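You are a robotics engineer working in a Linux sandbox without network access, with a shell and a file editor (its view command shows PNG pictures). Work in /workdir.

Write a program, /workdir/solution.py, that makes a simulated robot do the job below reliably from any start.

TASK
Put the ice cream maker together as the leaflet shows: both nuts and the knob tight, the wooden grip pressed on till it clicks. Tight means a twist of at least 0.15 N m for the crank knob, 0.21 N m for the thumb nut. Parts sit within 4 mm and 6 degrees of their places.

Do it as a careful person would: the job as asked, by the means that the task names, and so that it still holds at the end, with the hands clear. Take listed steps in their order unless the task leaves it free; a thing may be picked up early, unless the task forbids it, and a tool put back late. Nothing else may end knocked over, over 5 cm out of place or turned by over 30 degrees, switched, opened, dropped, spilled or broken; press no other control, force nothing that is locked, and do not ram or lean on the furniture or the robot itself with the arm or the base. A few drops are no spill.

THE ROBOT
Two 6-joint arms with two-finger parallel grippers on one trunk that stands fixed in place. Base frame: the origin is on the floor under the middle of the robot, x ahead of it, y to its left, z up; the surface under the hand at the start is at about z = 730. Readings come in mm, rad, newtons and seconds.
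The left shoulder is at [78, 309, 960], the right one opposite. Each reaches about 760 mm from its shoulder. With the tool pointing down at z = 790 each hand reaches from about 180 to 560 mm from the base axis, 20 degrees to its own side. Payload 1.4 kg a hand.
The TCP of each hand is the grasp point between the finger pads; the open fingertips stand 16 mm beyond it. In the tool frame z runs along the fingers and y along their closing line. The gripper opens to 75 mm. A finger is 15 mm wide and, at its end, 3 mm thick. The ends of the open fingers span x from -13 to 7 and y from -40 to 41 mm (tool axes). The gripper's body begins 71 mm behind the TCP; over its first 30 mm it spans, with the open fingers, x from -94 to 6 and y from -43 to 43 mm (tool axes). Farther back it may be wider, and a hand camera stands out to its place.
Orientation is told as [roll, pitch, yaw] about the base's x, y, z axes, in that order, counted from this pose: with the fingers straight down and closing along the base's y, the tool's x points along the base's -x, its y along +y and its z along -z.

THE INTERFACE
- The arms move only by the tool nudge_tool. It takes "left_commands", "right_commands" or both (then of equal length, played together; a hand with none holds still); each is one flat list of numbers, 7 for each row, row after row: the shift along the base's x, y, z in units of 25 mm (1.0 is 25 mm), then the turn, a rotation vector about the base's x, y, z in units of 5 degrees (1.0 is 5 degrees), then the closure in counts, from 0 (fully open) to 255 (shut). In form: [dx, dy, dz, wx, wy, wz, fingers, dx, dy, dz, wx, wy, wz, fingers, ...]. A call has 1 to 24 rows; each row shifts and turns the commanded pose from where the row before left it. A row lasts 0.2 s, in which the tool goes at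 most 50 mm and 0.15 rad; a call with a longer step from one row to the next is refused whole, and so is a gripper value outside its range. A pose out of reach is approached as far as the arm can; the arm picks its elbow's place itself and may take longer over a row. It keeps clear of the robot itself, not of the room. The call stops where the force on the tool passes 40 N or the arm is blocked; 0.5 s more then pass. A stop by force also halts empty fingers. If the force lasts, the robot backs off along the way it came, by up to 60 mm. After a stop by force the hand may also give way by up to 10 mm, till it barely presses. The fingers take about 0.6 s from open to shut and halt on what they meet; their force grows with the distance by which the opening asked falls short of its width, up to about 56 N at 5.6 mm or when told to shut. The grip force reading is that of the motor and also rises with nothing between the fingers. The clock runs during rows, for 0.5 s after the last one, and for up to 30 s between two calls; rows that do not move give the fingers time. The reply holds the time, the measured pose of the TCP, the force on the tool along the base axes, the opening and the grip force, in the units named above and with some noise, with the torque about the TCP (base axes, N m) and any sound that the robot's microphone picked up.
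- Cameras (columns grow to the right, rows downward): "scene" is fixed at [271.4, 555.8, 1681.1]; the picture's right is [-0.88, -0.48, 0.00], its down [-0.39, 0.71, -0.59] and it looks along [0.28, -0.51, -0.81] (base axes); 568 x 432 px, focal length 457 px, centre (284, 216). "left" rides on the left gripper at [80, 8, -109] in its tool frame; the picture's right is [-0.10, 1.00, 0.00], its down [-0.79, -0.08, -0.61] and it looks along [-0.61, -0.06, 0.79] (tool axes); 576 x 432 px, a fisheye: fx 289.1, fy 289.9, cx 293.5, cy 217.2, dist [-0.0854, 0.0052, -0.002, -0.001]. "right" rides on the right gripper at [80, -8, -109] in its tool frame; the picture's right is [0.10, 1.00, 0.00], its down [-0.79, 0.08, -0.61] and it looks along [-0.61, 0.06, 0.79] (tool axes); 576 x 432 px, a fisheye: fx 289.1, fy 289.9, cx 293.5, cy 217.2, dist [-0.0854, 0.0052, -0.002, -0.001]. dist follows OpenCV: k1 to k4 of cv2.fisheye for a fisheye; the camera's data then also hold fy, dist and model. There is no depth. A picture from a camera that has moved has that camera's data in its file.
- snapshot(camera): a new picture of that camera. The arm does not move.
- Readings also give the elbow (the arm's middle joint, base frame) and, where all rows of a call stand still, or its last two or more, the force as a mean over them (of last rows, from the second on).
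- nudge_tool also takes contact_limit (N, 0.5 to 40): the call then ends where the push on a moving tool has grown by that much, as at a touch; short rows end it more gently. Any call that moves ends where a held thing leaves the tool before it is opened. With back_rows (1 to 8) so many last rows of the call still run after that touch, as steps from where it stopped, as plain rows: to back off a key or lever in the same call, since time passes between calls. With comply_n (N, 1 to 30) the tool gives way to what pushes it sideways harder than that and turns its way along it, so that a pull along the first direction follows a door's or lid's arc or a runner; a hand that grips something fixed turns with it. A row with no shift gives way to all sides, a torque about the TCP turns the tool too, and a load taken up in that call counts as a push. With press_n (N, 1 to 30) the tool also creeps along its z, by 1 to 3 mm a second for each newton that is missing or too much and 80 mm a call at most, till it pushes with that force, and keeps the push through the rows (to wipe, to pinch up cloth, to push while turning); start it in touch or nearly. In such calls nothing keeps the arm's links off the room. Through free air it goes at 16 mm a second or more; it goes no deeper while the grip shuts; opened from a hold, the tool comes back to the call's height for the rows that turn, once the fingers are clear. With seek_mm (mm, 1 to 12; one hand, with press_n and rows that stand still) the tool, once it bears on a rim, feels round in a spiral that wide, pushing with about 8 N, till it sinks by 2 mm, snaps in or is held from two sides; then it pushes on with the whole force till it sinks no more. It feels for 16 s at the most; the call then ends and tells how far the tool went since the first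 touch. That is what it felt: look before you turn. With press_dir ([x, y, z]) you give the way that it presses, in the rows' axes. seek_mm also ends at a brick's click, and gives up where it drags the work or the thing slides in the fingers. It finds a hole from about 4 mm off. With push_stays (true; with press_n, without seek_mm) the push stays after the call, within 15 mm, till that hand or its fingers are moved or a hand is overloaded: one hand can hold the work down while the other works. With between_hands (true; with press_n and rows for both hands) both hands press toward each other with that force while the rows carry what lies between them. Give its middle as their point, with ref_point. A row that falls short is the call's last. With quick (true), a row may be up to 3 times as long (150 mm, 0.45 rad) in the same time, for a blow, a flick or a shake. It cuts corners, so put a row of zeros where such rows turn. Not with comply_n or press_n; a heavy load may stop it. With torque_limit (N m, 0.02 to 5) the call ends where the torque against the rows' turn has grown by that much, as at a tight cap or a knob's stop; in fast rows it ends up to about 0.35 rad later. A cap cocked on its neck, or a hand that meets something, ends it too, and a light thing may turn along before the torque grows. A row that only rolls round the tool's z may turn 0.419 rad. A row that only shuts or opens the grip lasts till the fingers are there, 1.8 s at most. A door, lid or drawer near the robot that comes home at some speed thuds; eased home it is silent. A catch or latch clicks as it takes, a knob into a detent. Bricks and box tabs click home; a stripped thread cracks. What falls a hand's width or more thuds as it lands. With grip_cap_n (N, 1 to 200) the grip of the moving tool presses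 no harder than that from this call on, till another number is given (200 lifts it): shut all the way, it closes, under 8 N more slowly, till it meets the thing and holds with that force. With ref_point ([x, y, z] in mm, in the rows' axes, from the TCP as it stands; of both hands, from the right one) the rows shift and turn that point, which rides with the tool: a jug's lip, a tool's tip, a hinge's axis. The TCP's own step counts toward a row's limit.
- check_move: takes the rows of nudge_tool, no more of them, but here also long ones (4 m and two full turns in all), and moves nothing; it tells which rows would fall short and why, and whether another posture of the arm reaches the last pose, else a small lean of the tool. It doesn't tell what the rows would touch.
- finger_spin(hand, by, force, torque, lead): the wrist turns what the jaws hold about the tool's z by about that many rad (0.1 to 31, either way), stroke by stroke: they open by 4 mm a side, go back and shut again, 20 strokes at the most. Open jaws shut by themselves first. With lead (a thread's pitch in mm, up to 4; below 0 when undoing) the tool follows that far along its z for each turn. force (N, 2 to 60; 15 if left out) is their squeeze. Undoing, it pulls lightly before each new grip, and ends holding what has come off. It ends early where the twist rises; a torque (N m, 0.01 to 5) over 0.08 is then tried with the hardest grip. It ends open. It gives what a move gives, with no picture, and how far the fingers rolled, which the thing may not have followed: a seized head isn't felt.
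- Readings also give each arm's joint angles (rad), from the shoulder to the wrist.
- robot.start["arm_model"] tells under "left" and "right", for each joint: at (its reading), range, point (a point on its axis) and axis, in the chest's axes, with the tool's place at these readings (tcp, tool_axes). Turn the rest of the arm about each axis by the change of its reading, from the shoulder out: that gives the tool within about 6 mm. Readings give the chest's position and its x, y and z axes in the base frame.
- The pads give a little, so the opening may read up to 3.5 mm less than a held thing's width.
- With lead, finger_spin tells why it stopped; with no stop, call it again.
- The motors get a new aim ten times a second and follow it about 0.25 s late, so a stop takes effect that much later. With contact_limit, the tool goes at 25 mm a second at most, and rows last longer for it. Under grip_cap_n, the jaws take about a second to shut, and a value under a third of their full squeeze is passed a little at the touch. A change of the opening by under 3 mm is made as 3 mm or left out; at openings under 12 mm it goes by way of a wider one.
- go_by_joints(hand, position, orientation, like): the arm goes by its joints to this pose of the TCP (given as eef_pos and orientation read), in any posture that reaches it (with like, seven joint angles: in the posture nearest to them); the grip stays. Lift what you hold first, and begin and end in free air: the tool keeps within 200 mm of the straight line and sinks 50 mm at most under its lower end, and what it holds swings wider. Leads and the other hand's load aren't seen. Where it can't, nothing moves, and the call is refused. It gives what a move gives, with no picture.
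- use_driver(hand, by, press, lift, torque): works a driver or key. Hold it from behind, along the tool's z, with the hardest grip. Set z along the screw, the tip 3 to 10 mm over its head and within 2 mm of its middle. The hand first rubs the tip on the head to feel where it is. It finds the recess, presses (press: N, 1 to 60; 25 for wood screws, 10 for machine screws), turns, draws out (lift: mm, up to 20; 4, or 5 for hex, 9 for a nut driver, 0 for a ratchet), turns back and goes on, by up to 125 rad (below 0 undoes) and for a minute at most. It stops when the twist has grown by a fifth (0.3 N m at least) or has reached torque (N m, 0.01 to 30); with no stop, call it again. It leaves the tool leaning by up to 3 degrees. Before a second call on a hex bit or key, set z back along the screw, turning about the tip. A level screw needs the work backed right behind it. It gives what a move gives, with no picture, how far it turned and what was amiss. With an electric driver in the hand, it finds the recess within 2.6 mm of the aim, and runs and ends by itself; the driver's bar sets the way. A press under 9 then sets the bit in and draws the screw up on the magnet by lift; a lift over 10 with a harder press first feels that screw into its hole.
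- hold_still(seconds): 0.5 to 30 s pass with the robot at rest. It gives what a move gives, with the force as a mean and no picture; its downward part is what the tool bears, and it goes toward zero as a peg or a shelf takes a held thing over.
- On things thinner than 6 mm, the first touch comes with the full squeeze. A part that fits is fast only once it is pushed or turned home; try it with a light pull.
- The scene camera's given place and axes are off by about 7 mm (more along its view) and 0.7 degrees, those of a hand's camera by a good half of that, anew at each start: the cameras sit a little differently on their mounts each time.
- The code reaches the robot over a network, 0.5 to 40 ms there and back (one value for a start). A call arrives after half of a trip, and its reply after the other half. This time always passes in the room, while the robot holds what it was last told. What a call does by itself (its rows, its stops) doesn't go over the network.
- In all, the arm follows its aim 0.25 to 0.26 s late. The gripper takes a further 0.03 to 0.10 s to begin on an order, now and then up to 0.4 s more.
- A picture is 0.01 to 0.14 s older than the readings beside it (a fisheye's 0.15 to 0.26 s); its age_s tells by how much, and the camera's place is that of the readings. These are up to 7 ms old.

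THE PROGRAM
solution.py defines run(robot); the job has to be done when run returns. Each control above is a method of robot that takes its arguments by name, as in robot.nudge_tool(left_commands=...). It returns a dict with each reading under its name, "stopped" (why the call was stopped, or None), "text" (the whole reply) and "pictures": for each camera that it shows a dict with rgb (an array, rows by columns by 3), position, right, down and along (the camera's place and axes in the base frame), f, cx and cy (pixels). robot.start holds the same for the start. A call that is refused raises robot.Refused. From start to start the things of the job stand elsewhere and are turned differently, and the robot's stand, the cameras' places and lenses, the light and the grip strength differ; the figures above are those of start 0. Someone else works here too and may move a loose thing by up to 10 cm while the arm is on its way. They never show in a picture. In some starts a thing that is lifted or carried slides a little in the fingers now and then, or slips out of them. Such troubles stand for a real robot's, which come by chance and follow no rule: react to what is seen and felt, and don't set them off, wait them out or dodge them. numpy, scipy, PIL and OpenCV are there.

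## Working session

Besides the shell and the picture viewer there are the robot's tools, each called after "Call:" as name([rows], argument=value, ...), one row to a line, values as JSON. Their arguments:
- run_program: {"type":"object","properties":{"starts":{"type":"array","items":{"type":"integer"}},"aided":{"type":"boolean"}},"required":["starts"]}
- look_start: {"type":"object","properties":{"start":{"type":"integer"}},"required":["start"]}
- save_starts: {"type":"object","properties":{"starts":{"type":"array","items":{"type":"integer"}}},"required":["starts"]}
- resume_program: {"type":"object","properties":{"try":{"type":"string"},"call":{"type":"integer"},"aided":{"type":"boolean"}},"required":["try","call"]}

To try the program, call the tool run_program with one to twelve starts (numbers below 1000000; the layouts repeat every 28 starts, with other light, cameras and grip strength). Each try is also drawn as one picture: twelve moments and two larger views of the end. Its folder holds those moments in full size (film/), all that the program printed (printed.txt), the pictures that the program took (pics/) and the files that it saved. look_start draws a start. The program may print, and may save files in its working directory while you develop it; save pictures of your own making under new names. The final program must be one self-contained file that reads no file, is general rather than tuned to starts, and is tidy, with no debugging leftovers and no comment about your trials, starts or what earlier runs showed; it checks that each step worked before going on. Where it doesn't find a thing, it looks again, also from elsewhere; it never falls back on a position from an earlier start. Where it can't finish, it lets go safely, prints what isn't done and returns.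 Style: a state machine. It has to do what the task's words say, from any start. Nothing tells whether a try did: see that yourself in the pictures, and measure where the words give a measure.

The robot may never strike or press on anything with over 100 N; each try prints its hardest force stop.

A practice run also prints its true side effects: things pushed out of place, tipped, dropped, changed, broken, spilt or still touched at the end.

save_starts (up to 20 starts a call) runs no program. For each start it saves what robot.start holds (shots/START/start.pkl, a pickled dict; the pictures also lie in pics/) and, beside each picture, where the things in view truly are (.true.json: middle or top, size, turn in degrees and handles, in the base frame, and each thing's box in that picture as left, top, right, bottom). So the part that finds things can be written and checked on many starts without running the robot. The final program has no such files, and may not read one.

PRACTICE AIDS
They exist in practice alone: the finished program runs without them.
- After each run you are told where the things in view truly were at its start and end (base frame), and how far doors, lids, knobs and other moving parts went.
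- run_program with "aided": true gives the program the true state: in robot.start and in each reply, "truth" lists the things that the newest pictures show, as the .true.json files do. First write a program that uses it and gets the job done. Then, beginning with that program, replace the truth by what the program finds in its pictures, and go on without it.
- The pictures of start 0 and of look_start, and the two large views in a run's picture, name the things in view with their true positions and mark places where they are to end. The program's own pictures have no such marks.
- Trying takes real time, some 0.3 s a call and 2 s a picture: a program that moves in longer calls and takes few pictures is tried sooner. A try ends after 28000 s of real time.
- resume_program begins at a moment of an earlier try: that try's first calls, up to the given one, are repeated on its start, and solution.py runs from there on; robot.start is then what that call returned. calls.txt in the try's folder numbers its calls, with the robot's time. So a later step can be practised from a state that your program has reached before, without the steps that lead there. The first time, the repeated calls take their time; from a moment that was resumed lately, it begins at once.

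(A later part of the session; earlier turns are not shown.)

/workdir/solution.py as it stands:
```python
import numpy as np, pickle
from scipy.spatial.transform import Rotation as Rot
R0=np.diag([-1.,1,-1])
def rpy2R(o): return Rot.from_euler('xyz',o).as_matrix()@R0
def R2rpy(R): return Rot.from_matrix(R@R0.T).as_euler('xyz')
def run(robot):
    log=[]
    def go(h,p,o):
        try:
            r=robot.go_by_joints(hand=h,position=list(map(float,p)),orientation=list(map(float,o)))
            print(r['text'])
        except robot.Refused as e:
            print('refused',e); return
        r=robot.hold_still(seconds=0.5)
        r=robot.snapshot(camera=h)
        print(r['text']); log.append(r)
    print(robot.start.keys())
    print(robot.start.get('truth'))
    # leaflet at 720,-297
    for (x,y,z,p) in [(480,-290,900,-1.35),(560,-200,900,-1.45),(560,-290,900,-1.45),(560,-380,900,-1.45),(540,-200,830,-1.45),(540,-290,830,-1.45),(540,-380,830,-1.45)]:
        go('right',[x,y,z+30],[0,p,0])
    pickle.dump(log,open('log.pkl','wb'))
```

Call:
run_program(starts=[4], aided=true)

```text
start 4: the program ran to its end; ended at 14 s after 21 calls; force stops 0; side effects: none; picture: runs/004_start4/film.png
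truly, at the start (base frame, mm): wooden tub middle [547.0, 87.0, 830.0], turned 9.0 degrees; cream can middle [245.0, 162.0, 802.0], turned -22.0 degrees; dasher middle [489.0, 288.0, 842.0], turned 128.0 degrees; can lid middle [317.0, 10.0, 744.0], turned 112.0 degrees; top frame middle [378.0, -248.0, 744.0], turned -83.0 degrees; white bushing middle [529.0, -261.0, 734.0], turned -84.0 degrees; crank middle [297.0, -139.0, 748.0], turned -80.0 degrees; thumb nut middle [262.0, -275.0, 737.0], turned 138.0 degrees; thumb nut middle [331.0, -416.0, 737.0], turned 91.0 degrees; crank knob middle [209.0, -265.0, 739.0], turned -35.0 degrees; wooden grip middle [413.0, -524.0, 742.0], turned -32.0 degrees; leaflet middle [720.0, -297.0, 863.0], turned -96.0 degrees
truly, at the end (base frame, mm): wooden tub middle [547.0, 87.0, 830.0], turned 9.0 degrees; cream can middle [245.0, 162.0, 802.0], turned -22.0 degrees; dasher middle [489.0, 288.0, 842.0], turned 128.0 degrees; can lid middle [317.0, 10.0, 744.0], turned 112.0 degrees; top frame middle [378.0, -248.0, 744.0], turned -83.0 degrees; white bushing middle [529.0, -261.0, 734.0], turned -84.0 degrees; crank middle [297.0, -139.0, 748.0], turned -80.0 degrees; thumb nut middle [262.0, -275.0, 737.0], turned 138.0 degrees; thumb nut middle [331.0, -416.0, 737.0], turned 91.0 degrees; crank knob middle [209.0, -265.0, 739.0], turned -35.0 degrees; wooden grip middle [413.0, -524.0, 742.0], turned -32.0 degrees; leaflet middle [720.0, -297.0, 863.0], turned -96.0 degrees
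t_orientation: [0.05, -1.454, -0.056]
right_ft_force: [-2.7, 0.2, 0.3]
right_torque: [0.02, -0.06, -0.06]
right_gripper_width: 75.0
right_gripper_force: 0.1
right_joint angles: [-0.23, 0.394, 0.0, 2.34, -1.045, 1.347, -0.021]
right_elbow: [177.9, -328.0, 1204.1]
chest position: [0.3, 0.0, 960.1]
chest axes: [[1.0, 0.0, 0.0], [0.0, 1.0, 0.0], [0.0, 0.0, 1.0]]
taken
time: 9.4
left_eef_pos: [269.1, 60.3, 1003.6]
left_orientation: [-0.004, -0.019, -0.005]
left_ft_force: [0.3, 0.3, 0.4]
left_torque: [0.0, 0.01, 0.02]
left_gripper_width: 75.0
left_gripper_force: 0.1
left_joint angles: [0.763, 0.286, 0.0, 1.398, 1.44, 1.581, 0.759]
left_elbow: [128.1, 235.0, 1213.0]
right_eef_pos: [542.9, -198.2, 866.6]
right_orientation: [0.009, -1.461, 0.004]
right_ft_force: [0.0, 0.3, 0.2]
right_torque: [0.01, 0.05, 0.04]
right_gripper_width: 75.0
right_gripper_force: 0.1
right_joint angles: [0.3, 0.63, 0.0, 2.393, -1.337, 1.855, 0.033]
right_elbow: [228.0, -248.0, 1173.0]
chest position: [0.3, 0.0, 960.1]
chest axes: [[1.0, 0.0, 0.0], [0.0, 1.0, 0.0], [0.0, 0.0, 1.0]]
taken
time: 11.3
left_eef_pos: [268.8, 60.0, 1003.6]
left_orientation: [-0.003, -0.018, -0.005]
left_ft_force: [-0.1, 1.3, -0.9]
left_torque: [-0.02, 0.01, 0.02]
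left_gripper_width: 75.0
left_gripper_force: 0.1
left_joint angles: [0.764, 0.288, 0.0, 1.398, 1.44, 1.581, 0.759]
left_elbow: [128.1, 233.9, 1213.1]
right_eef_pos: [540.1, -290.7, 855.3]
right_orientation: [0.056, -1.435, -0.061]
right_ft_force: [-0.6, 0.6, 1.2]
right_torque: [-0.01, 0.02, -0.05]
right_gripper_width: 75.0
right_gripper_force: 0.1
right_joint angles: [0.03, 0.632, 0.0, 2.459, -1.386, 1.604, 0.012]
right_elbow: [236.0, -294.8, 1173.0]
chest position: [0.3, 0.0, 960.1]
chest axes: [[1.0, 0.0, 0.0], [0.0, 1.0, 0.0], [0.0, 0.0, 1.0]]
taken
time: 13.2
left_eef_pos: [269.0, 60.1, 1003.6]
left_orientation: [-0.003, -0.018, -0.005]
left_ft_force: [-0.5, 0.2, 0.0]
left_torque: [0.01, 0.02, 0.02]
left_gripper_width: 75.0
left_gripper_force: 0.1
left_joint angles: [0.763, 0.288, 0.0, 1.398, 1.44, 1.581, 0.759]
left_elbow: [128.1, 233.9, 1213.1]
right_eef_pos: [538.8, -379.6, 862.5]
right_orientation: [0.035, -1.459, -0.04]
right_ft_force: [-1.4, 1.2, 0.2]
right_torque: [0.0, -0.01, -0.04]
right_gripper_width: 75.0
right_gripper_force: 0.0
right_joint angles: [-0.243, 0.632, 0.0, 2.433, -1.381, 1.333, -0.023]
right_elbow: [231.1, -341.9, 1173.0]
chest position: [0.3, 0.0, 960.1]
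chest axes: [[1.0, 0.0, 0.0], [0.0, 1.0, 0.0], [0.0, 0.0, 1.0]]
taken
```

```bash
cd /workdir; ls runs/004_start4 runs/004_start4/*/; head -c 2500 runs/004_start4/printed.txt; cat runs/004_start4/calls.txt | head; python3 -c "
import cv2,glob,numpy as np
fs=sorted(glob.glob('runs/004_start4/pics/*right.png'))
print(fs)
ims=[cv2.imread(f) for f in fs][-6:]
cv2.imwrite('v/a.png',np.vstack([np.hstack(ims[:3]),np.hstack(ims[3:])]))"
```

```text
runs/004_start4:
calls.txt
film
film.png
log.pkl
pics
printed.txt
solution.py

runs/004_start4/film/:
00_0s.png
01_0s.png
02_5s.png
03_5s.png
04_5s.png
05_5s.png
06_11s.png
07_11s.png
08_11s.png
09_11s.png
10_14s.png
11_14s.png

runs/004_start4/pics/:
000_left.json
000_left.png
000_right.json
000_right.png
000_scene.json
000_scene.png
003_right.json
003_right.png
006_right.json
006_right.png
010_right.json
010_right.png
013_right.json
013_right.png
016_right.json
016_right.png
020_right.json
020_right.png
023_right.json
023_right.png
dict_keys(['stopped', 'text', 'time', 'left_eef_pos', 'left_orientation', 'left_ft_force', 'left_torque', 'left_gripper_width', 'left_gripper_force', 'left_joint angles', 'left_elbow', 'right_eef_pos', 'right_orientation', 'right_ft_force', 'right_torque', 'right_gripper_width', 'right_gripper_force', 'right_joint angles', 'right_elbow', 'chest position', 'chest axes', 'truth', 'pictures', 'arm_model'])
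[{'name': 'wooden tub', 'centre': [547.0, 87.0, 830.0], 'size': [248.0, 187.0, 201.0], 'yaw': 9.0, 'tilt': 0, 'foot_top_z': [730.0, 931.0]}, {'name': 'cream can', 'centre': [245.0, 162.0, 802.0], 'size': [100.0, 100.0, 145.0], 'yaw': -22.0, 'tilt': 0, 'foot_top_z': [730.0, 875.0]}, {'name': 'dasher', 'centre': [489.0, 288.0, 842.0], 'size': [89.0, 89.0, 224.0], 'yaw': 128.0, 'tilt': 0, 'foot_top_z': [730.0, 954.0]}, {'name': 'can lid', 'centre': [317.0, 10.0, 744.0], 'size': [108.0, 108.0, 28.0], 'yaw': 112.0, 'tilt': 0, 'foot_top_z': [730.0, 758.0]}, {'name': 'top frame', 'centre': [378.0, -248.0, 744.0], 'size': [248.0, 36.0, 28.0], 'yaw': -83.0, 'tilt': 0, 'foot_top_z': [730.0, 758.0]}, {'name': 'white bushing', 'centre': [529.0, -261.0, 734.0], 'size': [30.0, 30.0, 9.0], 'yaw': -84.0, 'tilt': 0, 'foot_top_z': [730.0, 739.0]}, {'name': 'crank', 'centre': [297.0, -139.0, 748.0], 'size': [94.0, 24.0, 36.0], 'yaw': -80.0, 'tilt': 0, 'foot_top_z': [730.0, 766.0]}, {'name': 'thumb nut', 'centre': [262.0, -275.0, 737.0], 'size': [28.0, 28.0, 14.0], 'yaw': 138.0, 'tilt': 0, 'foot_top_z': [730.0, 744.0]}, {'name': 'thumb nut', 'centre': [331.0, -416.0, 737.0], 'size': [28.0, 28.0, 14.0], 'yaw': 91.0, 'tilt': 0, 'foot_top_z': [730.0, 744.0]}, {'name': 'crank knob', 'centre': [209.0, -265.0, 739.0], 'size': [24.0, 24.0, 19.0], 'yaw': -35.0, 'tilt': 0, 'foot_top_z': [730.0, 749.0]}, {'name': 'wooden grip', 'centre': [413.0, -524.0, 742.0], 'size': [26.0, 26.0, 52.0], 'yaw': -32.0, 'tilt': 87, 'foot_top_z': [728.0, 757.0]}, {'name': 'leaflet', 'centre': [720.0, -297.0, 863.0], 'size': [420.0, 193.0, 265.0], 'yaw': -96.0, 'tilt': 0, 'foot_top_z': [730.0, 995.0]}]
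time: 1.6
left_eef_pos: [269.0, 60.2, 1003.6]
left_orientation: [-0.003, -0.019, -0.005]
left_ft_force: [0.2, -0.1, -0.2]
left_torque: [0.0, -0.01, 0.0]
left_gripper_width: 75.0
left_gripper_force: 0.0
left_joint angles: [0.763, 0.286, 0.0, 1.398, 1.44, 1.581, 0.759]
left_elbow: [127.9, 234.1, 1213.0]
right_eef_pos: [482.1, -286.8, 928.1]
right_orientation: [0.037, -1.342, -0.024]
right_ft_force: [0.8, -0.4,1 1.6 s go_by_joints
2 2.6 s hold_still
3 2.6 s snapshot
4 3.5 s go_by_joints
5 4.5 s hold_still
6 4.5 s snapshot
7 5.4 s go_by_joints
8 6.4 s hold_still
9 6.4 s snapshot
10 7.3 s go_by_joints
['runs/004_start4/pics/000_right.png', 'runs/004_start4/pics/003_right.png', 'runs/004_start4/pics/006_right.png', 'runs/004_start4/pics/010_right.png', 'runs/004_start4/pics/013_right.png', 'runs/004_start4/pics/016_right.png', 'runs/004_start4/pics/020_right.png', 'runs/004_start4/pics/023_right.png']
```

View /workdir/v/a.png

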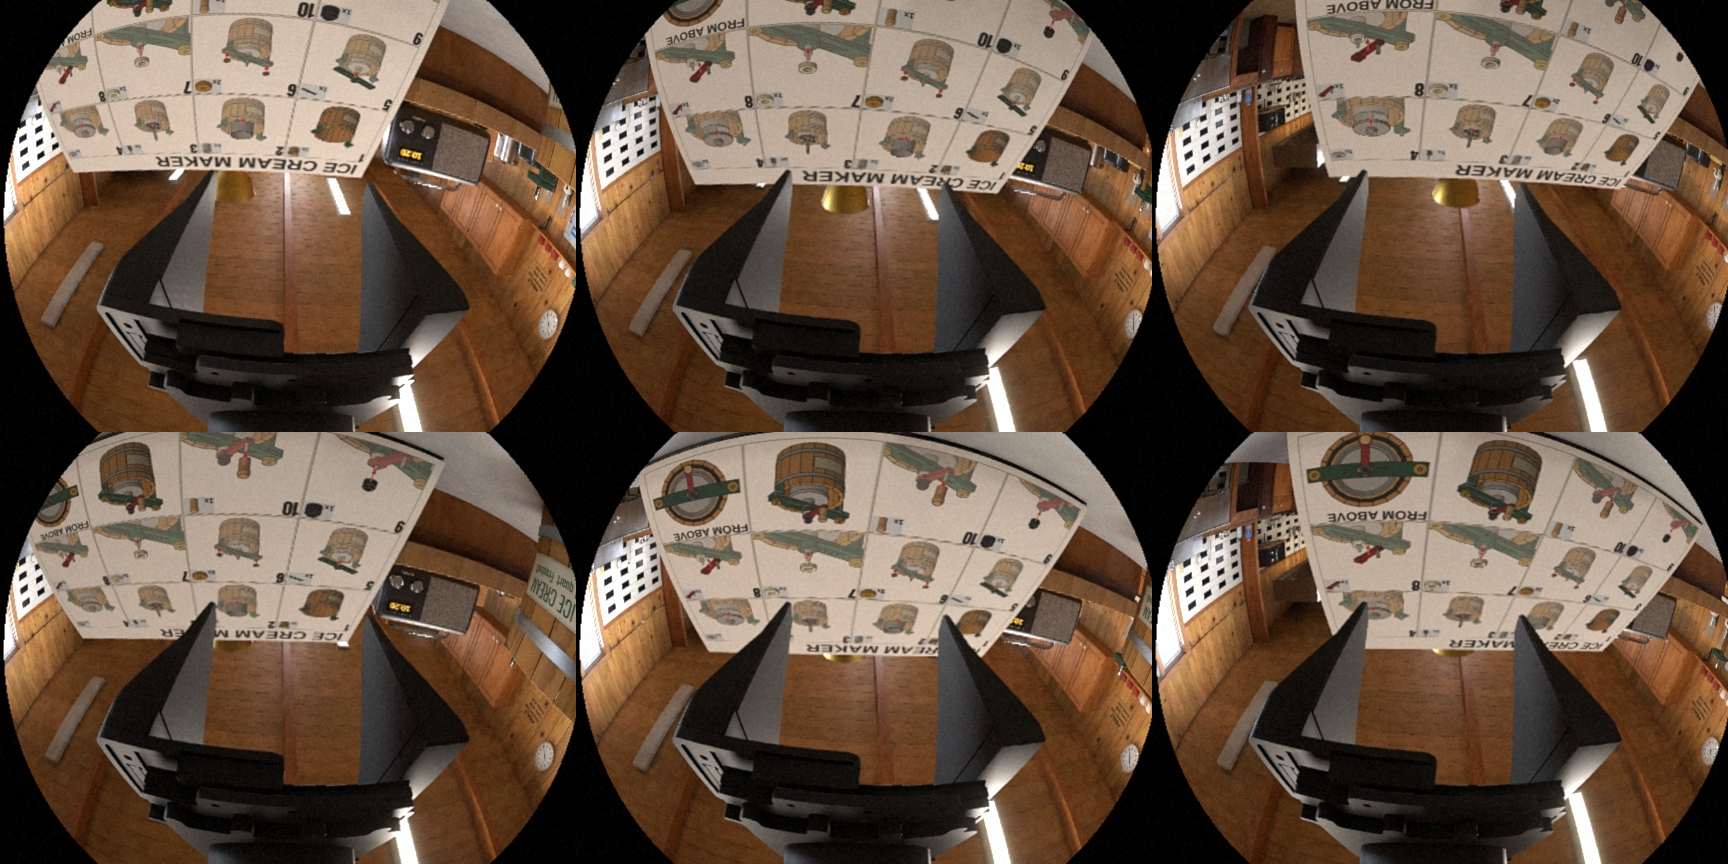

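```bash
cd /workdir; cat > dev/camlib.py <<'EOF'
import numpy as np, cv2, json
def loadpic(f):
    c=json.load(open(f.replace('.png','.json')))
    c={k:(np.array(v) if isinstance(v,list) else v) for k,v in c.items()}
    c['rgb']=cv2.imread(f)[:,:,::-1].copy()
    return c
def proj(c,P):
    P=np.asarray(P,float)-c['position']
    x,y,z=P@c['right'],P@c['down'],P@c['along']
    if c.get('model')=='fisheye':
        r=np.hypot(x,y); t=np.arctan2(r,z); k=c['dist']
        td=t*(1+k[0]*t**2+k[1]*t**4+k[2]*t**6+k[3]*t**8)
        s=td/np.maximum(r,1e-9)
        return np.stack([c['f']*x*s+c['cx'],c['fy']*y*s+c['cy']],-1)
    return np.stack([c['f']*x/z+c['cx'],c['f']*y/z+c['cy']],-1)
def ortho(c,o,ex,ey,w,h,s):
    u,v=np.meshgrid((np.arange(w)-w/2)*s,(np.arange(h)-h/2)*s)
    P=np.asarray(o)+u[...,None]*np.asarray(ex)+v[...,None]*np.asarray(ey)
    m=proj(c,P).astype(np.float32)
    return cv2.remap(c['rgb'],m[...,0],m[...,1],cv2.INTER_CUBIC)
EOF
python3 -c "
import sys; sys.path.insert(0,'dev')
from camlib import *
a=np.radians(-96); ex=np.array([np.cos(a),np.sin(a),0]); back=np.array([-ex[1],ex[0],0])
up=np.array([0,0,1])*np.cos(.35)+back*np.sin(.35)
o=np.array([720,-297,863])-back*48
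for n in ['006','010','013','016','020','023']:
    c=loadpic(f'runs/004_start4/pics/{n}_right.png')
    cv2.imwrite(f'v/l{n}.png',ortho(c,o,ex,-up,1500,1100,0.32)[:,:,::-1])
"
```

```text
(no output)
```

View /workdir/v/l020.png

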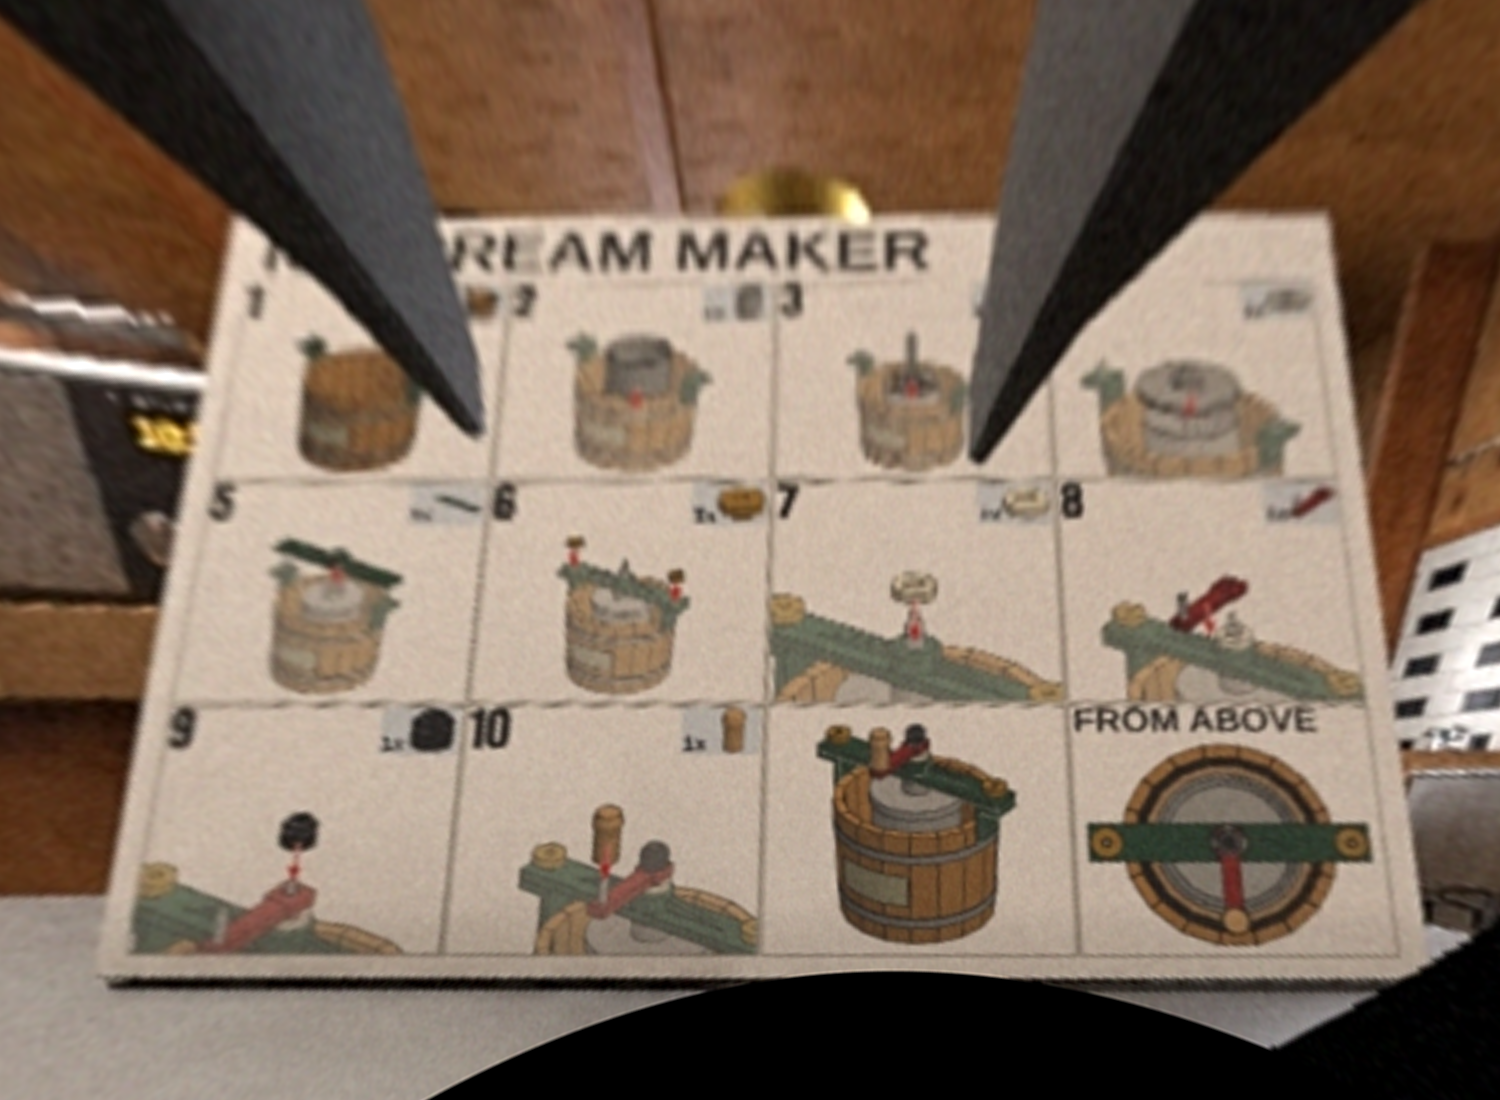

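View /workdir/v/l010.png

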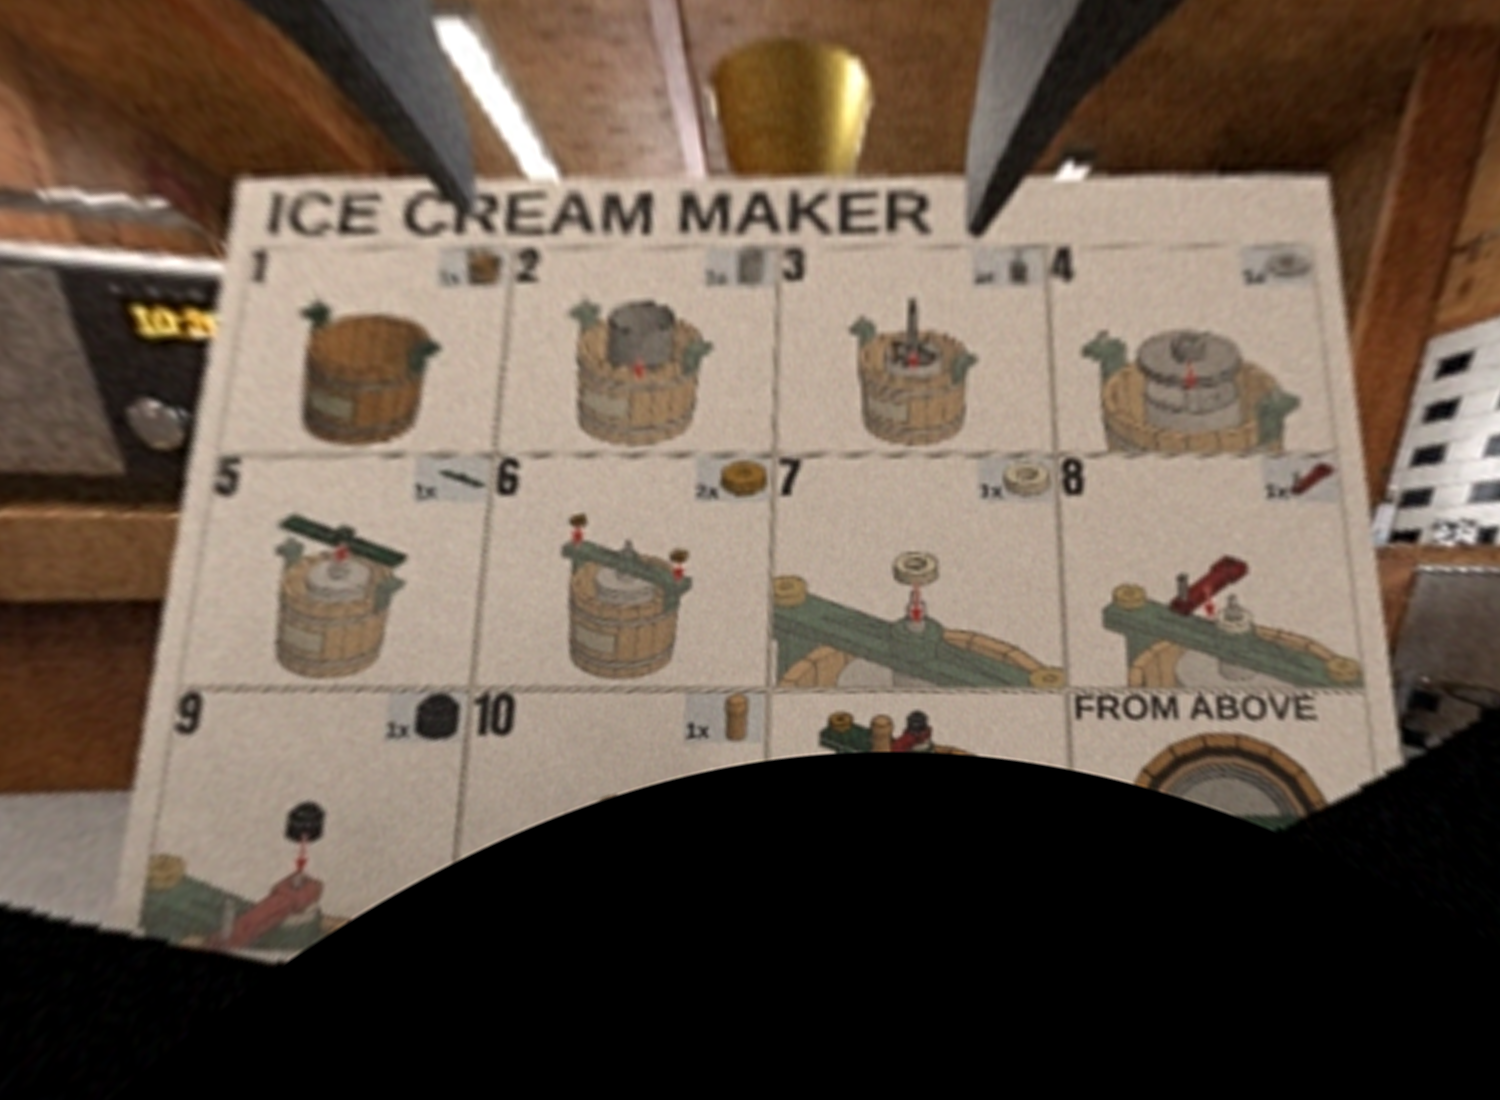

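```bash
cd /workdir; cat > dev/k0.py <<'EOF'
import numpy as np, pickle
from scipy.spatial.transform import Rotation as Rot
np.set_printoptions(precision=3,suppress=True,linewidth=200)
for s in [0,1,2,4]:
  d=pickle.load(open(f'shots/{s}/start.pkl','rb'))
  for h in ['left','right']:
    m=d['arm_model'][h]
    P=np.array(m['point']);A=np.array(m['axis']);q=np.array(m['at']);t=np.array(m['tcp']);T=np.array(m['tool_axes']).T
    tgt=np.array([0,0,0,np.pi/2,np.pi/2,np.pi/2,0])
    for i in range(7):
        if i==2: continue
        R=Rot.from_rotvec(A[i]/np.linalg.norm(A[i])*(tgt[i]-q[i])).as_matrix()
        P[i+1:]=(P[i+1:]-P[i])@R.T+P[i]; A[i+1:]=A[i+1:]@R.T; t=R@(t-P[i])+P[i]; T=R@T
    print(s,h,P[[0,1,3,4,5,6]].ravel(),t); print(A[[0,1,3,4,5,6]].ravel(),T.T.ravel())
    print('   tcp model - reading',np.array(m['tcp'])+d['chest position']-d[h+'_eef_pos'])
EOF
python3 dev/k0.py
```

```text
0 left [ 60.    300.    -40.9    79.991 300.027   0.     79.951 299.966 263.951 325.005 300.023 324.034 364.435 299.995 250.039 324.998 300.023 214.73 ] [280.986 299.991  83.688]
[ 0.  0. -1. -0.  1.  0. -0.  1.  0. -0.  1.  0.  1.  0. -0.  0.  0.  1.] [-1. -0.  0. -0.  1. -0. -0. -0. -1.]
   tcp model - reading [-0.2 -0.  -0.2]
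0 right [  60.    -300.     -40.9     79.992 -300.015    0.      79.978 -299.995  264.011  325.005 -299.944  323.999  364.531 -299.972  250.03   324.973 -299.973  214.692] [ 281.003 -300.001   83.703]
[ 0.  0.  1. -0.  1.  0. -0.  1. -0. -0.  1. -0. -1. -0. -0.  0.  0. -1.] [-1.  0. -0. -0.  1.  0.  0.  0. -1.]
   tcp model - reading [ 0.3  0.1 -0. ]
1 left [ 60.    300.    -40.9    79.948 299.977   0.     79.964 299.983 264.013 325.005 300.023 324.01  364.468 300.043 249.992 324.947 299.999 214.705] [280.981 300.079  83.674]
[ 0.  0. -1. -0.  1.  0. -0.  1. -0. -0.  1. -0.  1.  0.  0. -0.  0.  1.] [-1.  0. -0. -0.  1. -0.  0. -0. -1.]
   tcp model - reading [-0.3 -0.1 -0.1]
1 right [  60.    -300.     -40.9     80.012 -299.985   -0.      79.984 -299.991  264.031  325.005 -299.983  324.012  364.509 -300.018  250.06   324.974 -299.959  214.692] [ 280.99  -299.916   83.708]
[ 0.  0.  1. -0.  1.  0. -0.  1.  0. -0.  1. -0. -1. -0. -0.  0.  0. -1.] [-1. -0. -0.  0.  1.  0.  0.  0. -1.]
   tcp model - reading [-0.1 -0.1 -0.2]
2 left [ 60.    300.    -40.9    79.997 299.934   0.     79.919 299.985 264.022 325.006 300.013 324.032 364.448 300.013 249.996 324.989 300.057 214.715] [280.957 300.014  83.739]
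[ 0.  0. -1. -0.  1.  0. -0.  1. -0. -0.  1. -0.  1.  0.  0. -0. -0.  1.] [-1.  0. -0.  0.  1. -0.  0.  0. -1.]
   tcp model - reading [-0.1 -0.1  0. ]
2 right [  60.    -300.     -40.9     79.96  -299.999    0.      79.997 -299.986  263.984  324.999 -300.052  323.98   364.499 -300.011  250.028  325.012 -300.045  214.67 ] [ 280.982 -300.058   83.713]
[ 0.  0.  1.  0.  1.  0.  0.  1.  0.  0.  1.  0. -1.  0.  0. -0.  0. -1.] [-1.  0.  0.  0.  1. -0. -0.  0. -1.]
   tcp model - reading [ 0.1 -0.2  0.1]
4 left [ 60.    300.    -40.9    79.945 299.989  -0.     79.99  299.982 264.006 325.035 299.966 324.036 364.545 299.998 250.006 325.023 300.014 214.721] [280.968 300.005  83.689]
[ 0.  0. -1. -0.  1.  0. -0.  1. -0. -0.  1. -0.  1.  0. -0.  0.  0.  1.] [-1. -0.  0. -0.  1. -0. -0. -0. -1.]
   tcp model - reading [0.3 0.1 0.2]
4 right [  60.    -300.     -40.9     79.99  -299.942    0.      80.017 -299.957  263.956  324.999 -299.942  324.021  364.508 -299.968  249.973  324.957 -299.991  214.714] [ 281.014 -300.012   83.649]
[ 0.  0.  1. -0.  1.  0. -0.  1.  0. -0.  1.  0. -1. -0.  0. -0.  0. -1.] [-1.  0.  0.  0.  1. -0. -0.  0. -1.]
   tcp model - reading [0.4 0.1 0.2]
```

```bash
cd /workdir; cat > dev/kin.py <<'EOF'
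import numpy as np
from scipy.spatial.transform import Rotation as Rot
R0=np.diag([-1.,1,-1])
SIDE={'left':1.0,'right':-1.0}
LO=np.array([-2.583,-1.536,0.035,-1.536,0.035,-2.059]); HI=np.array([3.019,2.059,3.054,1.536,3.107,2.059])
def rpy2R(o): return Rot.from_euler('xyz',o).as_matrix()@R0
def R2rpy(R): return Rot.from_matrix(R@R0.T).as_euler('xyz')
def Rx(a): c,s=np.cos(a),np.sin(a); return np.array([[1,0,0],[0,c,-s],[0,s,c]])
def Ry(a): c,s=np.cos(a),np.sin(a); return np.array([[c,0,s],[0,1,0],[-s,0,c]])
def Rz(a): c,s=np.cos(a),np.sin(a); return np.array([[c,-s,0],[s,c,0],[0,0,1]])
def chain(h,q):
    s=SIDE[h]; R=Rz(-s*q[0]); b=np.array([60,300*s,960.])
    sh=b+R@[20,0,0]; R1=R@Ry(q[1]); el=sh+R1@[0,0,264]
    R2=R1@Ry(q[2]); wr=el+R2@[-60,0,245]
    R3=R2@Ry(q[3]); w=wr+R3@[0,0,74]
    R4=R3@Rx(-s*(q[4]-np.pi/2)); T=R4@Rz(-s*q[5])
    tcp=w+T@[44,0,166.3]
    pts=np.array([b,sh,el,wr,w,w]); axes=np.array([[0,0,-s],R[:,1],R[:,1],R[:,1],-s*R3[:,0],-s*R4[:,2]])
    return tcp,T,pts,axes
def fk(h,q): return chain(h,q)[:2]
def ik(h,p,T):
    s=SIDE[h]; w=p-T@[44,0,166.3]-[60,300*s,960.]
    az=np.arctan2(w[1],w[0]); M=Rz(-az)@T
    a4=np.arctan2(M[0,2],M[2,2])%(2*np.pi); b=-np.arcsin(np.clip(M[1,2],-1,1))
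    N=Rx(-b)@Ry(-a4)@M; c=np.arctan2(N[1,0],N[0,0])
    r=np.hypot(w[0],w[1])-20-74*np.sin(a4); z=w[2]-74*np.cos(a4)
    L2=np.hypot(245,60); d2=r*r+z*z; ce=(d2-264**2-L2**2)/(2*264*L2)
    if abs(ce)>1: return None
    e=np.arccos(ce); q2=np.arctan2(r,z)-np.arctan2(L2*np.sin(e),264+L2*ce); q3=e+np.arctan2(60,245)
    return np.array([-s*az,q2,q3,a4-q2-q3,np.pi/2-s*b,-s*c])
def margin(q): return -1 if q is None else min((q-LO).min(),(HI-q).min())
def q6(r,h): q=r[h+'_joint angles']; return np.array([q[0],q[1],q[3],q[4],q[5],q[6]])
EOF
python3 -c "
import sys,pickle; sys.path.insert(0,'dev')
from kin import *
np.set_printoptions(precision=3,suppress=True,linewidth=200)
for r in pickle.load(open('runs/004_start4/log.pkl','rb'))[:3]:
  for h in SIDE:
    p,T=fk(h,q6(r,h)); print(p-r[h+'_eef_pos'],R2rpy(T)-r[h+'_orientation'],ik(h,np.array(r[h+'_eef_pos']),rpy2R(r[h+'_orientation']))-q6(r,h))
# reach with tool down
for z in [735,800,880,930,950,980,1000,1020,1050,1080]:
  out=[]
  for yaw in [0,45,90,115]:
    ok=[x for x in range(100,800,2) if margin(ik('left',np.array([60+x,300,z]),rpy2R([0,0,np.radians(yaw)])))>0.03]
    out.append((min(ok),max(ok)) if ok else None)
  print(z,out)
"

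```

```text
Traceback (most recent call last):
  File "<string>", line 7, in <module>
    p,T=fk(h,q6(r,h)); print(p-r[h+'_eef_pos'],R2rpy(T)-r[h+'_orientation'],ik(h,np.array(r[h+'_eef_pos']),rpy2R(r[h+'_orientation']))-q6(r,h))
             ~~^^^^^
  File "/workdir/dev/kin.py", line 32, in q6
    def q6(r,h): q=r[h+'_joint angles']; return np.array([q[0],q[1],q[3],q[4],q[5],q[6]])
                   ~^^^^^^^^^^^^^^^^^^^
KeyError: 'left_joint angles'
```

```bash
cd /workdir; python3 -c "
import sys,pickle; sys.path.insert(0,'dev')
from kin import *
np.set_printoptions(precision=3,suppress=True,linewidth=200)
r=pickle.load(open('runs/004_start4/log.pkl','rb'))[0]; print(r.keys(), r['text'], r['pictures'].keys())
for s in range(3):
  r=pickle.load(open(f'shots/{s}/start.pkl','rb'))
  for h in SIDE:
    p,T=fk(h,q6(r,h)); print(p-r[h+'_eef_pos'],R2rpy(T)-r[h+'_orientation'],ik(h,np.array(r[h+'_eef_pos']),rpy2R(r[h+'_orientation']))-q6(r,h))
print(ik('right',np.array([538.8, -379.6, 862.5]),rpy2R([0.035, -1.459, -0.04])),[-0.243, 0.632, 0.0, 2.433, -1.381, 1.333, -0.023])
# reach with tool down
for z in [735,800,880,930,950,980,1000,1020,1050,1080]:
  out=[]
  for yaw in [0,45,90,115]:
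    ok=[x for x in range(100,800,2) if margin(ik('left',np.array([60+x,300,z]),rpy2R([0,0,np.radians(yaw)])))>0.03]
    out.append((min(ok),max(ok)) if ok else None)
  print(z,out)
"

```

```text
dict_keys(['stopped', 'text', 'taken', 'truth', 'pictures']) taken dict_keys(['right'])
[-0.44   0.059 -0.271] [-0.001  0.001  0.002] [ 0.001 -0.    -0.001 -0.     0.    -0.001]
[ 0.03  -0.301  0.127] [-0.002  0.    -0.001] [ 0.    -0.001  0.001 -0.002 -0.001 -0.001]
[-0.347 -0.339 -0.118] [-0.     0.002 -0.001] [-0.001  0.001 -0.002 -0.001 -0.001  0.   ]
[-0.376  0.379 -0.236] [-0.     0.001  0.   ] [-0.001 -0.001 -0.    -0.     0.001 -0.001]
[-0.118 -0.085 -0.165] [-0.001  0.     0.   ] [ 0.     0.001 -0.001  0.001  0.001  0.   ]
[-0.006 -0.188  0.249] [-0.001 -0.    -0.001] [ 0.     0.     0.001 -0.    -0.    -0.001]
[-0.243  0.632  2.433 -1.379  1.334 -0.023] [-0.243, 0.632, 0.0, 2.433, -1.381, 1.333, -0.023]
735 [(100, 492), (100, 502), (104, 534), (124, 552)]
800 [(100, 484), (100, 496), (100, 528), (100, 546)]
880 [(100, 460), (100, 472), (100, 502), (100, 522)]
930 [(100, 428), (100, 440), (100, 470), (100, 490)]
950 [(100, 410), (100, 422), (100, 452), (100, 472)]
980 [(100, 374), (100, 386), (110, 416), (130, 436)]
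1000 [(108, 342), (118, 352), (146, 382), (164, 402)]
1020 [(162, 286), (172, 298), (202, 328), (220, 346)]
1050 [None, None, None, None]
1080 [None, None, None, None]
```

```bash
cd /workdir; cat > dev/base0.py <<'EOF'
import pickle, time
CAMP={'left':np.array([80,8,-109.]),'right':np.array([80,-8,-109.])}
def toolR(h,p,pitch,roll=0,az=None):
    if az is None: az=np.arctan2(p[1]-300*SIDE[h],p[0]-60)
    return Rz(az)@Ry(-pitch)@R0@Rz(roll)
class X:
    def __init__(s,robot):
        s.r=robot; s.last=robot.start; s.log=[]
    def go(s,h,p,T):
        q=ik(h,np.array(p,float),T)
        if margin(q)<0.0: print('no ik',h,np.round(p),q); return False
        try: s.last=s.r.go_by_joints(hand=h,position=list(map(float,p)),orientation=list(map(float,R2rpy(T))))
        except s.r.Refused as e: print('refused',e); return False
        if s.last['stopped']: print('stopped',s.last['stopped'])
        return True
    def snap(s,h,tag=''):
        s.last=s.r.hold_still(seconds=0.5)
        r=s.r.snapshot(camera=h)
        s.log.append(dict(tag=tag,hand=h,read={k:v for k,v in s.last.items() if k not in('pictures','text')},pic=dict(r['pictures'][h]),truth=r.get('truth')))
    def view(s,h,tgt,dist,pitch,off=0.35,roll=0,tag='',az=None,zmin=755):
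        T=toolR(h,tgt,pitch,roll,az)
        a=0.657-off
        d=T@np.array([-np.sin(a),0,np.cos(a)])
        p=np.array(tgt)-d*dist-T@CAMP[h]
        if p[2]<zmin: print('low',tag,p); return
        if s.go(h,p,T): s.snap(h,tag)
    def save(s): pickle.dump(s.log,open('log.pkl','wb'))
EOF
cat > dev/e1.py <<'EOF'
def run(robot):
    x=X(robot)
    T={}
    for t in robot.start['truth']: T.setdefault(t['name'],t)
    t0=time.time()
    r=robot.nudge_tool(right_commands=[0,0,-1,0,0,0,0]); print(time.time()-t0,r['text'],r['pictures'].keys())
    for n in ['top frame','white bushing','crank','thumb nut','crank knob','wooden grip']:
        c=np.array(T[n]['centre'])
        x.go('right',c+[0,0,150],toolR('right',c,0))
        x.view('right',c,150 if n!='top frame' else 170,0,0.45,tag=n)
        x.view('right',c,160,0,0.1,roll=1.2,tag=n)
        if c[0]>280: x.view('right',c,90,0.75,0.55,tag=n)
        x.go('right',c+[0,0,150],toolR('right',c,0))
    x.go('right',[300,-450,950],toolR('right',[300,-450],0))
    c=np.array(T['wooden tub']['centre'])
    for (z,d,p,o) in [(900,230,0.35,0.5),(900,200,0.7,0.45),(900,150,0.5,0.5)]:
        x.view('right',[c[0],c[1],z],d,p,o,tag='tub',zmin=950)
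    x.go('right',[300,-450,950],toolR('right',[300,-450],0))
    for (z,d,p,o) in [(900,230,0.35,0.5),(900,200,0.7,0.45),(900,150,0.5,0.5)]:
        x.view('left',[c[0],c[1],z],d,p,o,tag='tub',zmin=970)
    x.go('left',[380,400,1030],toolR('left',[380,400],0.7))
    c=np.array(T['dasher']['centre'])
    for (z,d,p,o) in [(930,170,0.7,0.5),(900,200,0.9,0.45),(840,220,0.9,0.5)]:
        x.view('left',[c[0],c[1],z],d,p,o,tag='dasher',zmin=900)
    x.save()
EOF
cat dev/kin.py dev/base0.py dev/e1.py > solution.py
```

```text
(no output)
```

Call:
run_program(starts=[4], aided=true)

```text
start 4: the program ran to its end; ended at 50 s after 70 calls; force stops 1, the hardest at 40 N; side effects: none; picture: runs/005_start4/film.png
truly, at the start (base frame, mm): wooden tub middle [547.0, 87.0, 830.0], turned 9.0 degrees; cream can middle [245.0, 162.0, 802.0], turned -22.0 degrees; dasher middle [489.0, 288.0, 842.0], turned 128.0 degrees; can lid middle [317.0, 10.0, 744.0], turned 112.0 degrees; top frame middle [378.0, -248.0, 744.0], turned -83.0 degrees; white bushing middle [529.0, -261.0, 734.0], turned -84.0 degrees; crank middle [297.0, -139.0, 748.0], turned -80.0 degrees; thumb nut middle [262.0, -275.0, 737.0], turned 138.0 degrees; thumb nut middle [331.0, -416.0, 737.0], turned 91.0 degrees; crank knob middle [209.0, -265.0, 739.0], turned -35.0 degrees; wooden grip middle [413.0, -524.0, 742.0], turned -32.0 degrees; leaflet middle [720.0, -297.0, 863.0], turned -96.0 degrees
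truly, at the end (base frame, mm): wooden tub middle [547.0, 87.0, 830.0], turned 9.0 degrees; cream can middle [245.0, 162.0, 802.0], turned -22.0 degrees; dasher middle [489.0, 288.0, 842.0], turned 128.0 degrees; can lid middle [317.0, 10.0, 744.0], turned 112.0 degrees; top frame middle [434.0, -245.0, 744.0], turned -67.0 degrees; white bushing middle [529.0, -261.0, 734.0], turned -84.0 degrees; crank middle [333.0, -128.0, 748.0], turned -39.0 degrees; thumb nut middle [262.0, -275.0, 737.0], turned 138.0 degrees; thumb nut middle [331.0, -416.0, 737.0], turned 91.0 degrees; crank knob middle [209.0, -265.0, 739.0], turned -35.0 degrees; wooden grip middle [428.0, -506.0, 742.0], turned 45.0 degrees
0.7037563323974609 time: 0.7
left_eef_pos: [269.1, 60.2, 1003.6]
left_orientation: [-0.003, -0.019, -0.005]
left_ft_force: [0.2, -0.1, -0.2]
left_torque: [0.0, -0.01, 0.0]
left_gripper_width: 75.0
left_gripper_force: 0.0
left_joint angles: [0.763, 0.286, 0.0, 1.398, 1.44, 1.581, 0.759]
left_elbow: [127.9, 234.1, 1213.0]
right_eef_pos: [320.5, -230.5, 980.4]
right_orientation: [0.014, -0.004, 0.0]
right_ft_force: [1.9, 1.0, 1.3]
right_torque: [-0.03, 0.0, -0.03]
right_gripper_width: 75.0
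right_gripper_force: 0.1
right_joint angles: [0.216, 0.147, 0.0, 1.667, 1.323, 1.557, 0.216]
right_elbow: [117.1, -287.0, 1221.0]
right joints allow a turn about the tool's z of: [1.92, -2.443]
chest position: [0.3, 0.0, 960.1]
chest axes: [[1.0, 0.0, 0.0], [0.0, 1.0, 0.0], [0.0, 0.0, 1.0]] dict_keys([])
no ik right [ 529. -261.  884.] None
no ik right [ 577. -249.  772.] None
stopped stopped (right hand): the force on the tool passed its limit at 40 N (the readings are from after the stop); the commanded pose is now the measured one
no ik right [ 529. -261.  884.] None
refused it found no way there; nothing moved
refused it found no way there; nothing moved
refused it found no way there; nothing moved
no ik right [ 543.   94. 1026.] None
refused it found no way there; nothing moved
no ik right [566. 112. 961.] None
no ik left [ 545.   79. 1026.] None
low tub [572.06119656  67.30722965 961.47174749]
```

```bash
cd /workdir; cat > dev/mont.py <<'EOF'
import pickle,sys,cv2,numpy as np
def montage(ims,cols):
    h=max(i.shape[0] for i in ims); w=max(i.shape[1] for i in ims)
    rows=(len(ims)+cols-1)//cols
    M=np.zeros((rows*h,cols*w,3),np.uint8)
    for k,i in enumerate(ims): M[k//cols*h:k//cols*h+i.shape[0],k%cols*w:k%cols*w+i.shape[1]]=i
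    return M
if __name__=='__main__':
    L=pickle.load(open(sys.argv[1]+'/log.pkl','rb'))
    idx=eval(sys.argv[2]) if len(sys.argv)>2 else range(len(L))
    ims=[]
    for k in idx:
        if k>=len(L): break
        im=L[k]['pic']['rgb'][:,:,::-1].copy(); cv2.putText(im,f"{k} {L[k]['tag']}",(5,425),0,0.6,(0,255,255),1); ims.append(im)
    print(len(L))
    cv2.imwrite('v/a.png',montage(ims,3))
EOF
python3 dev/mont.py runs/005_start4 'range(9)'
```

```text
18
```

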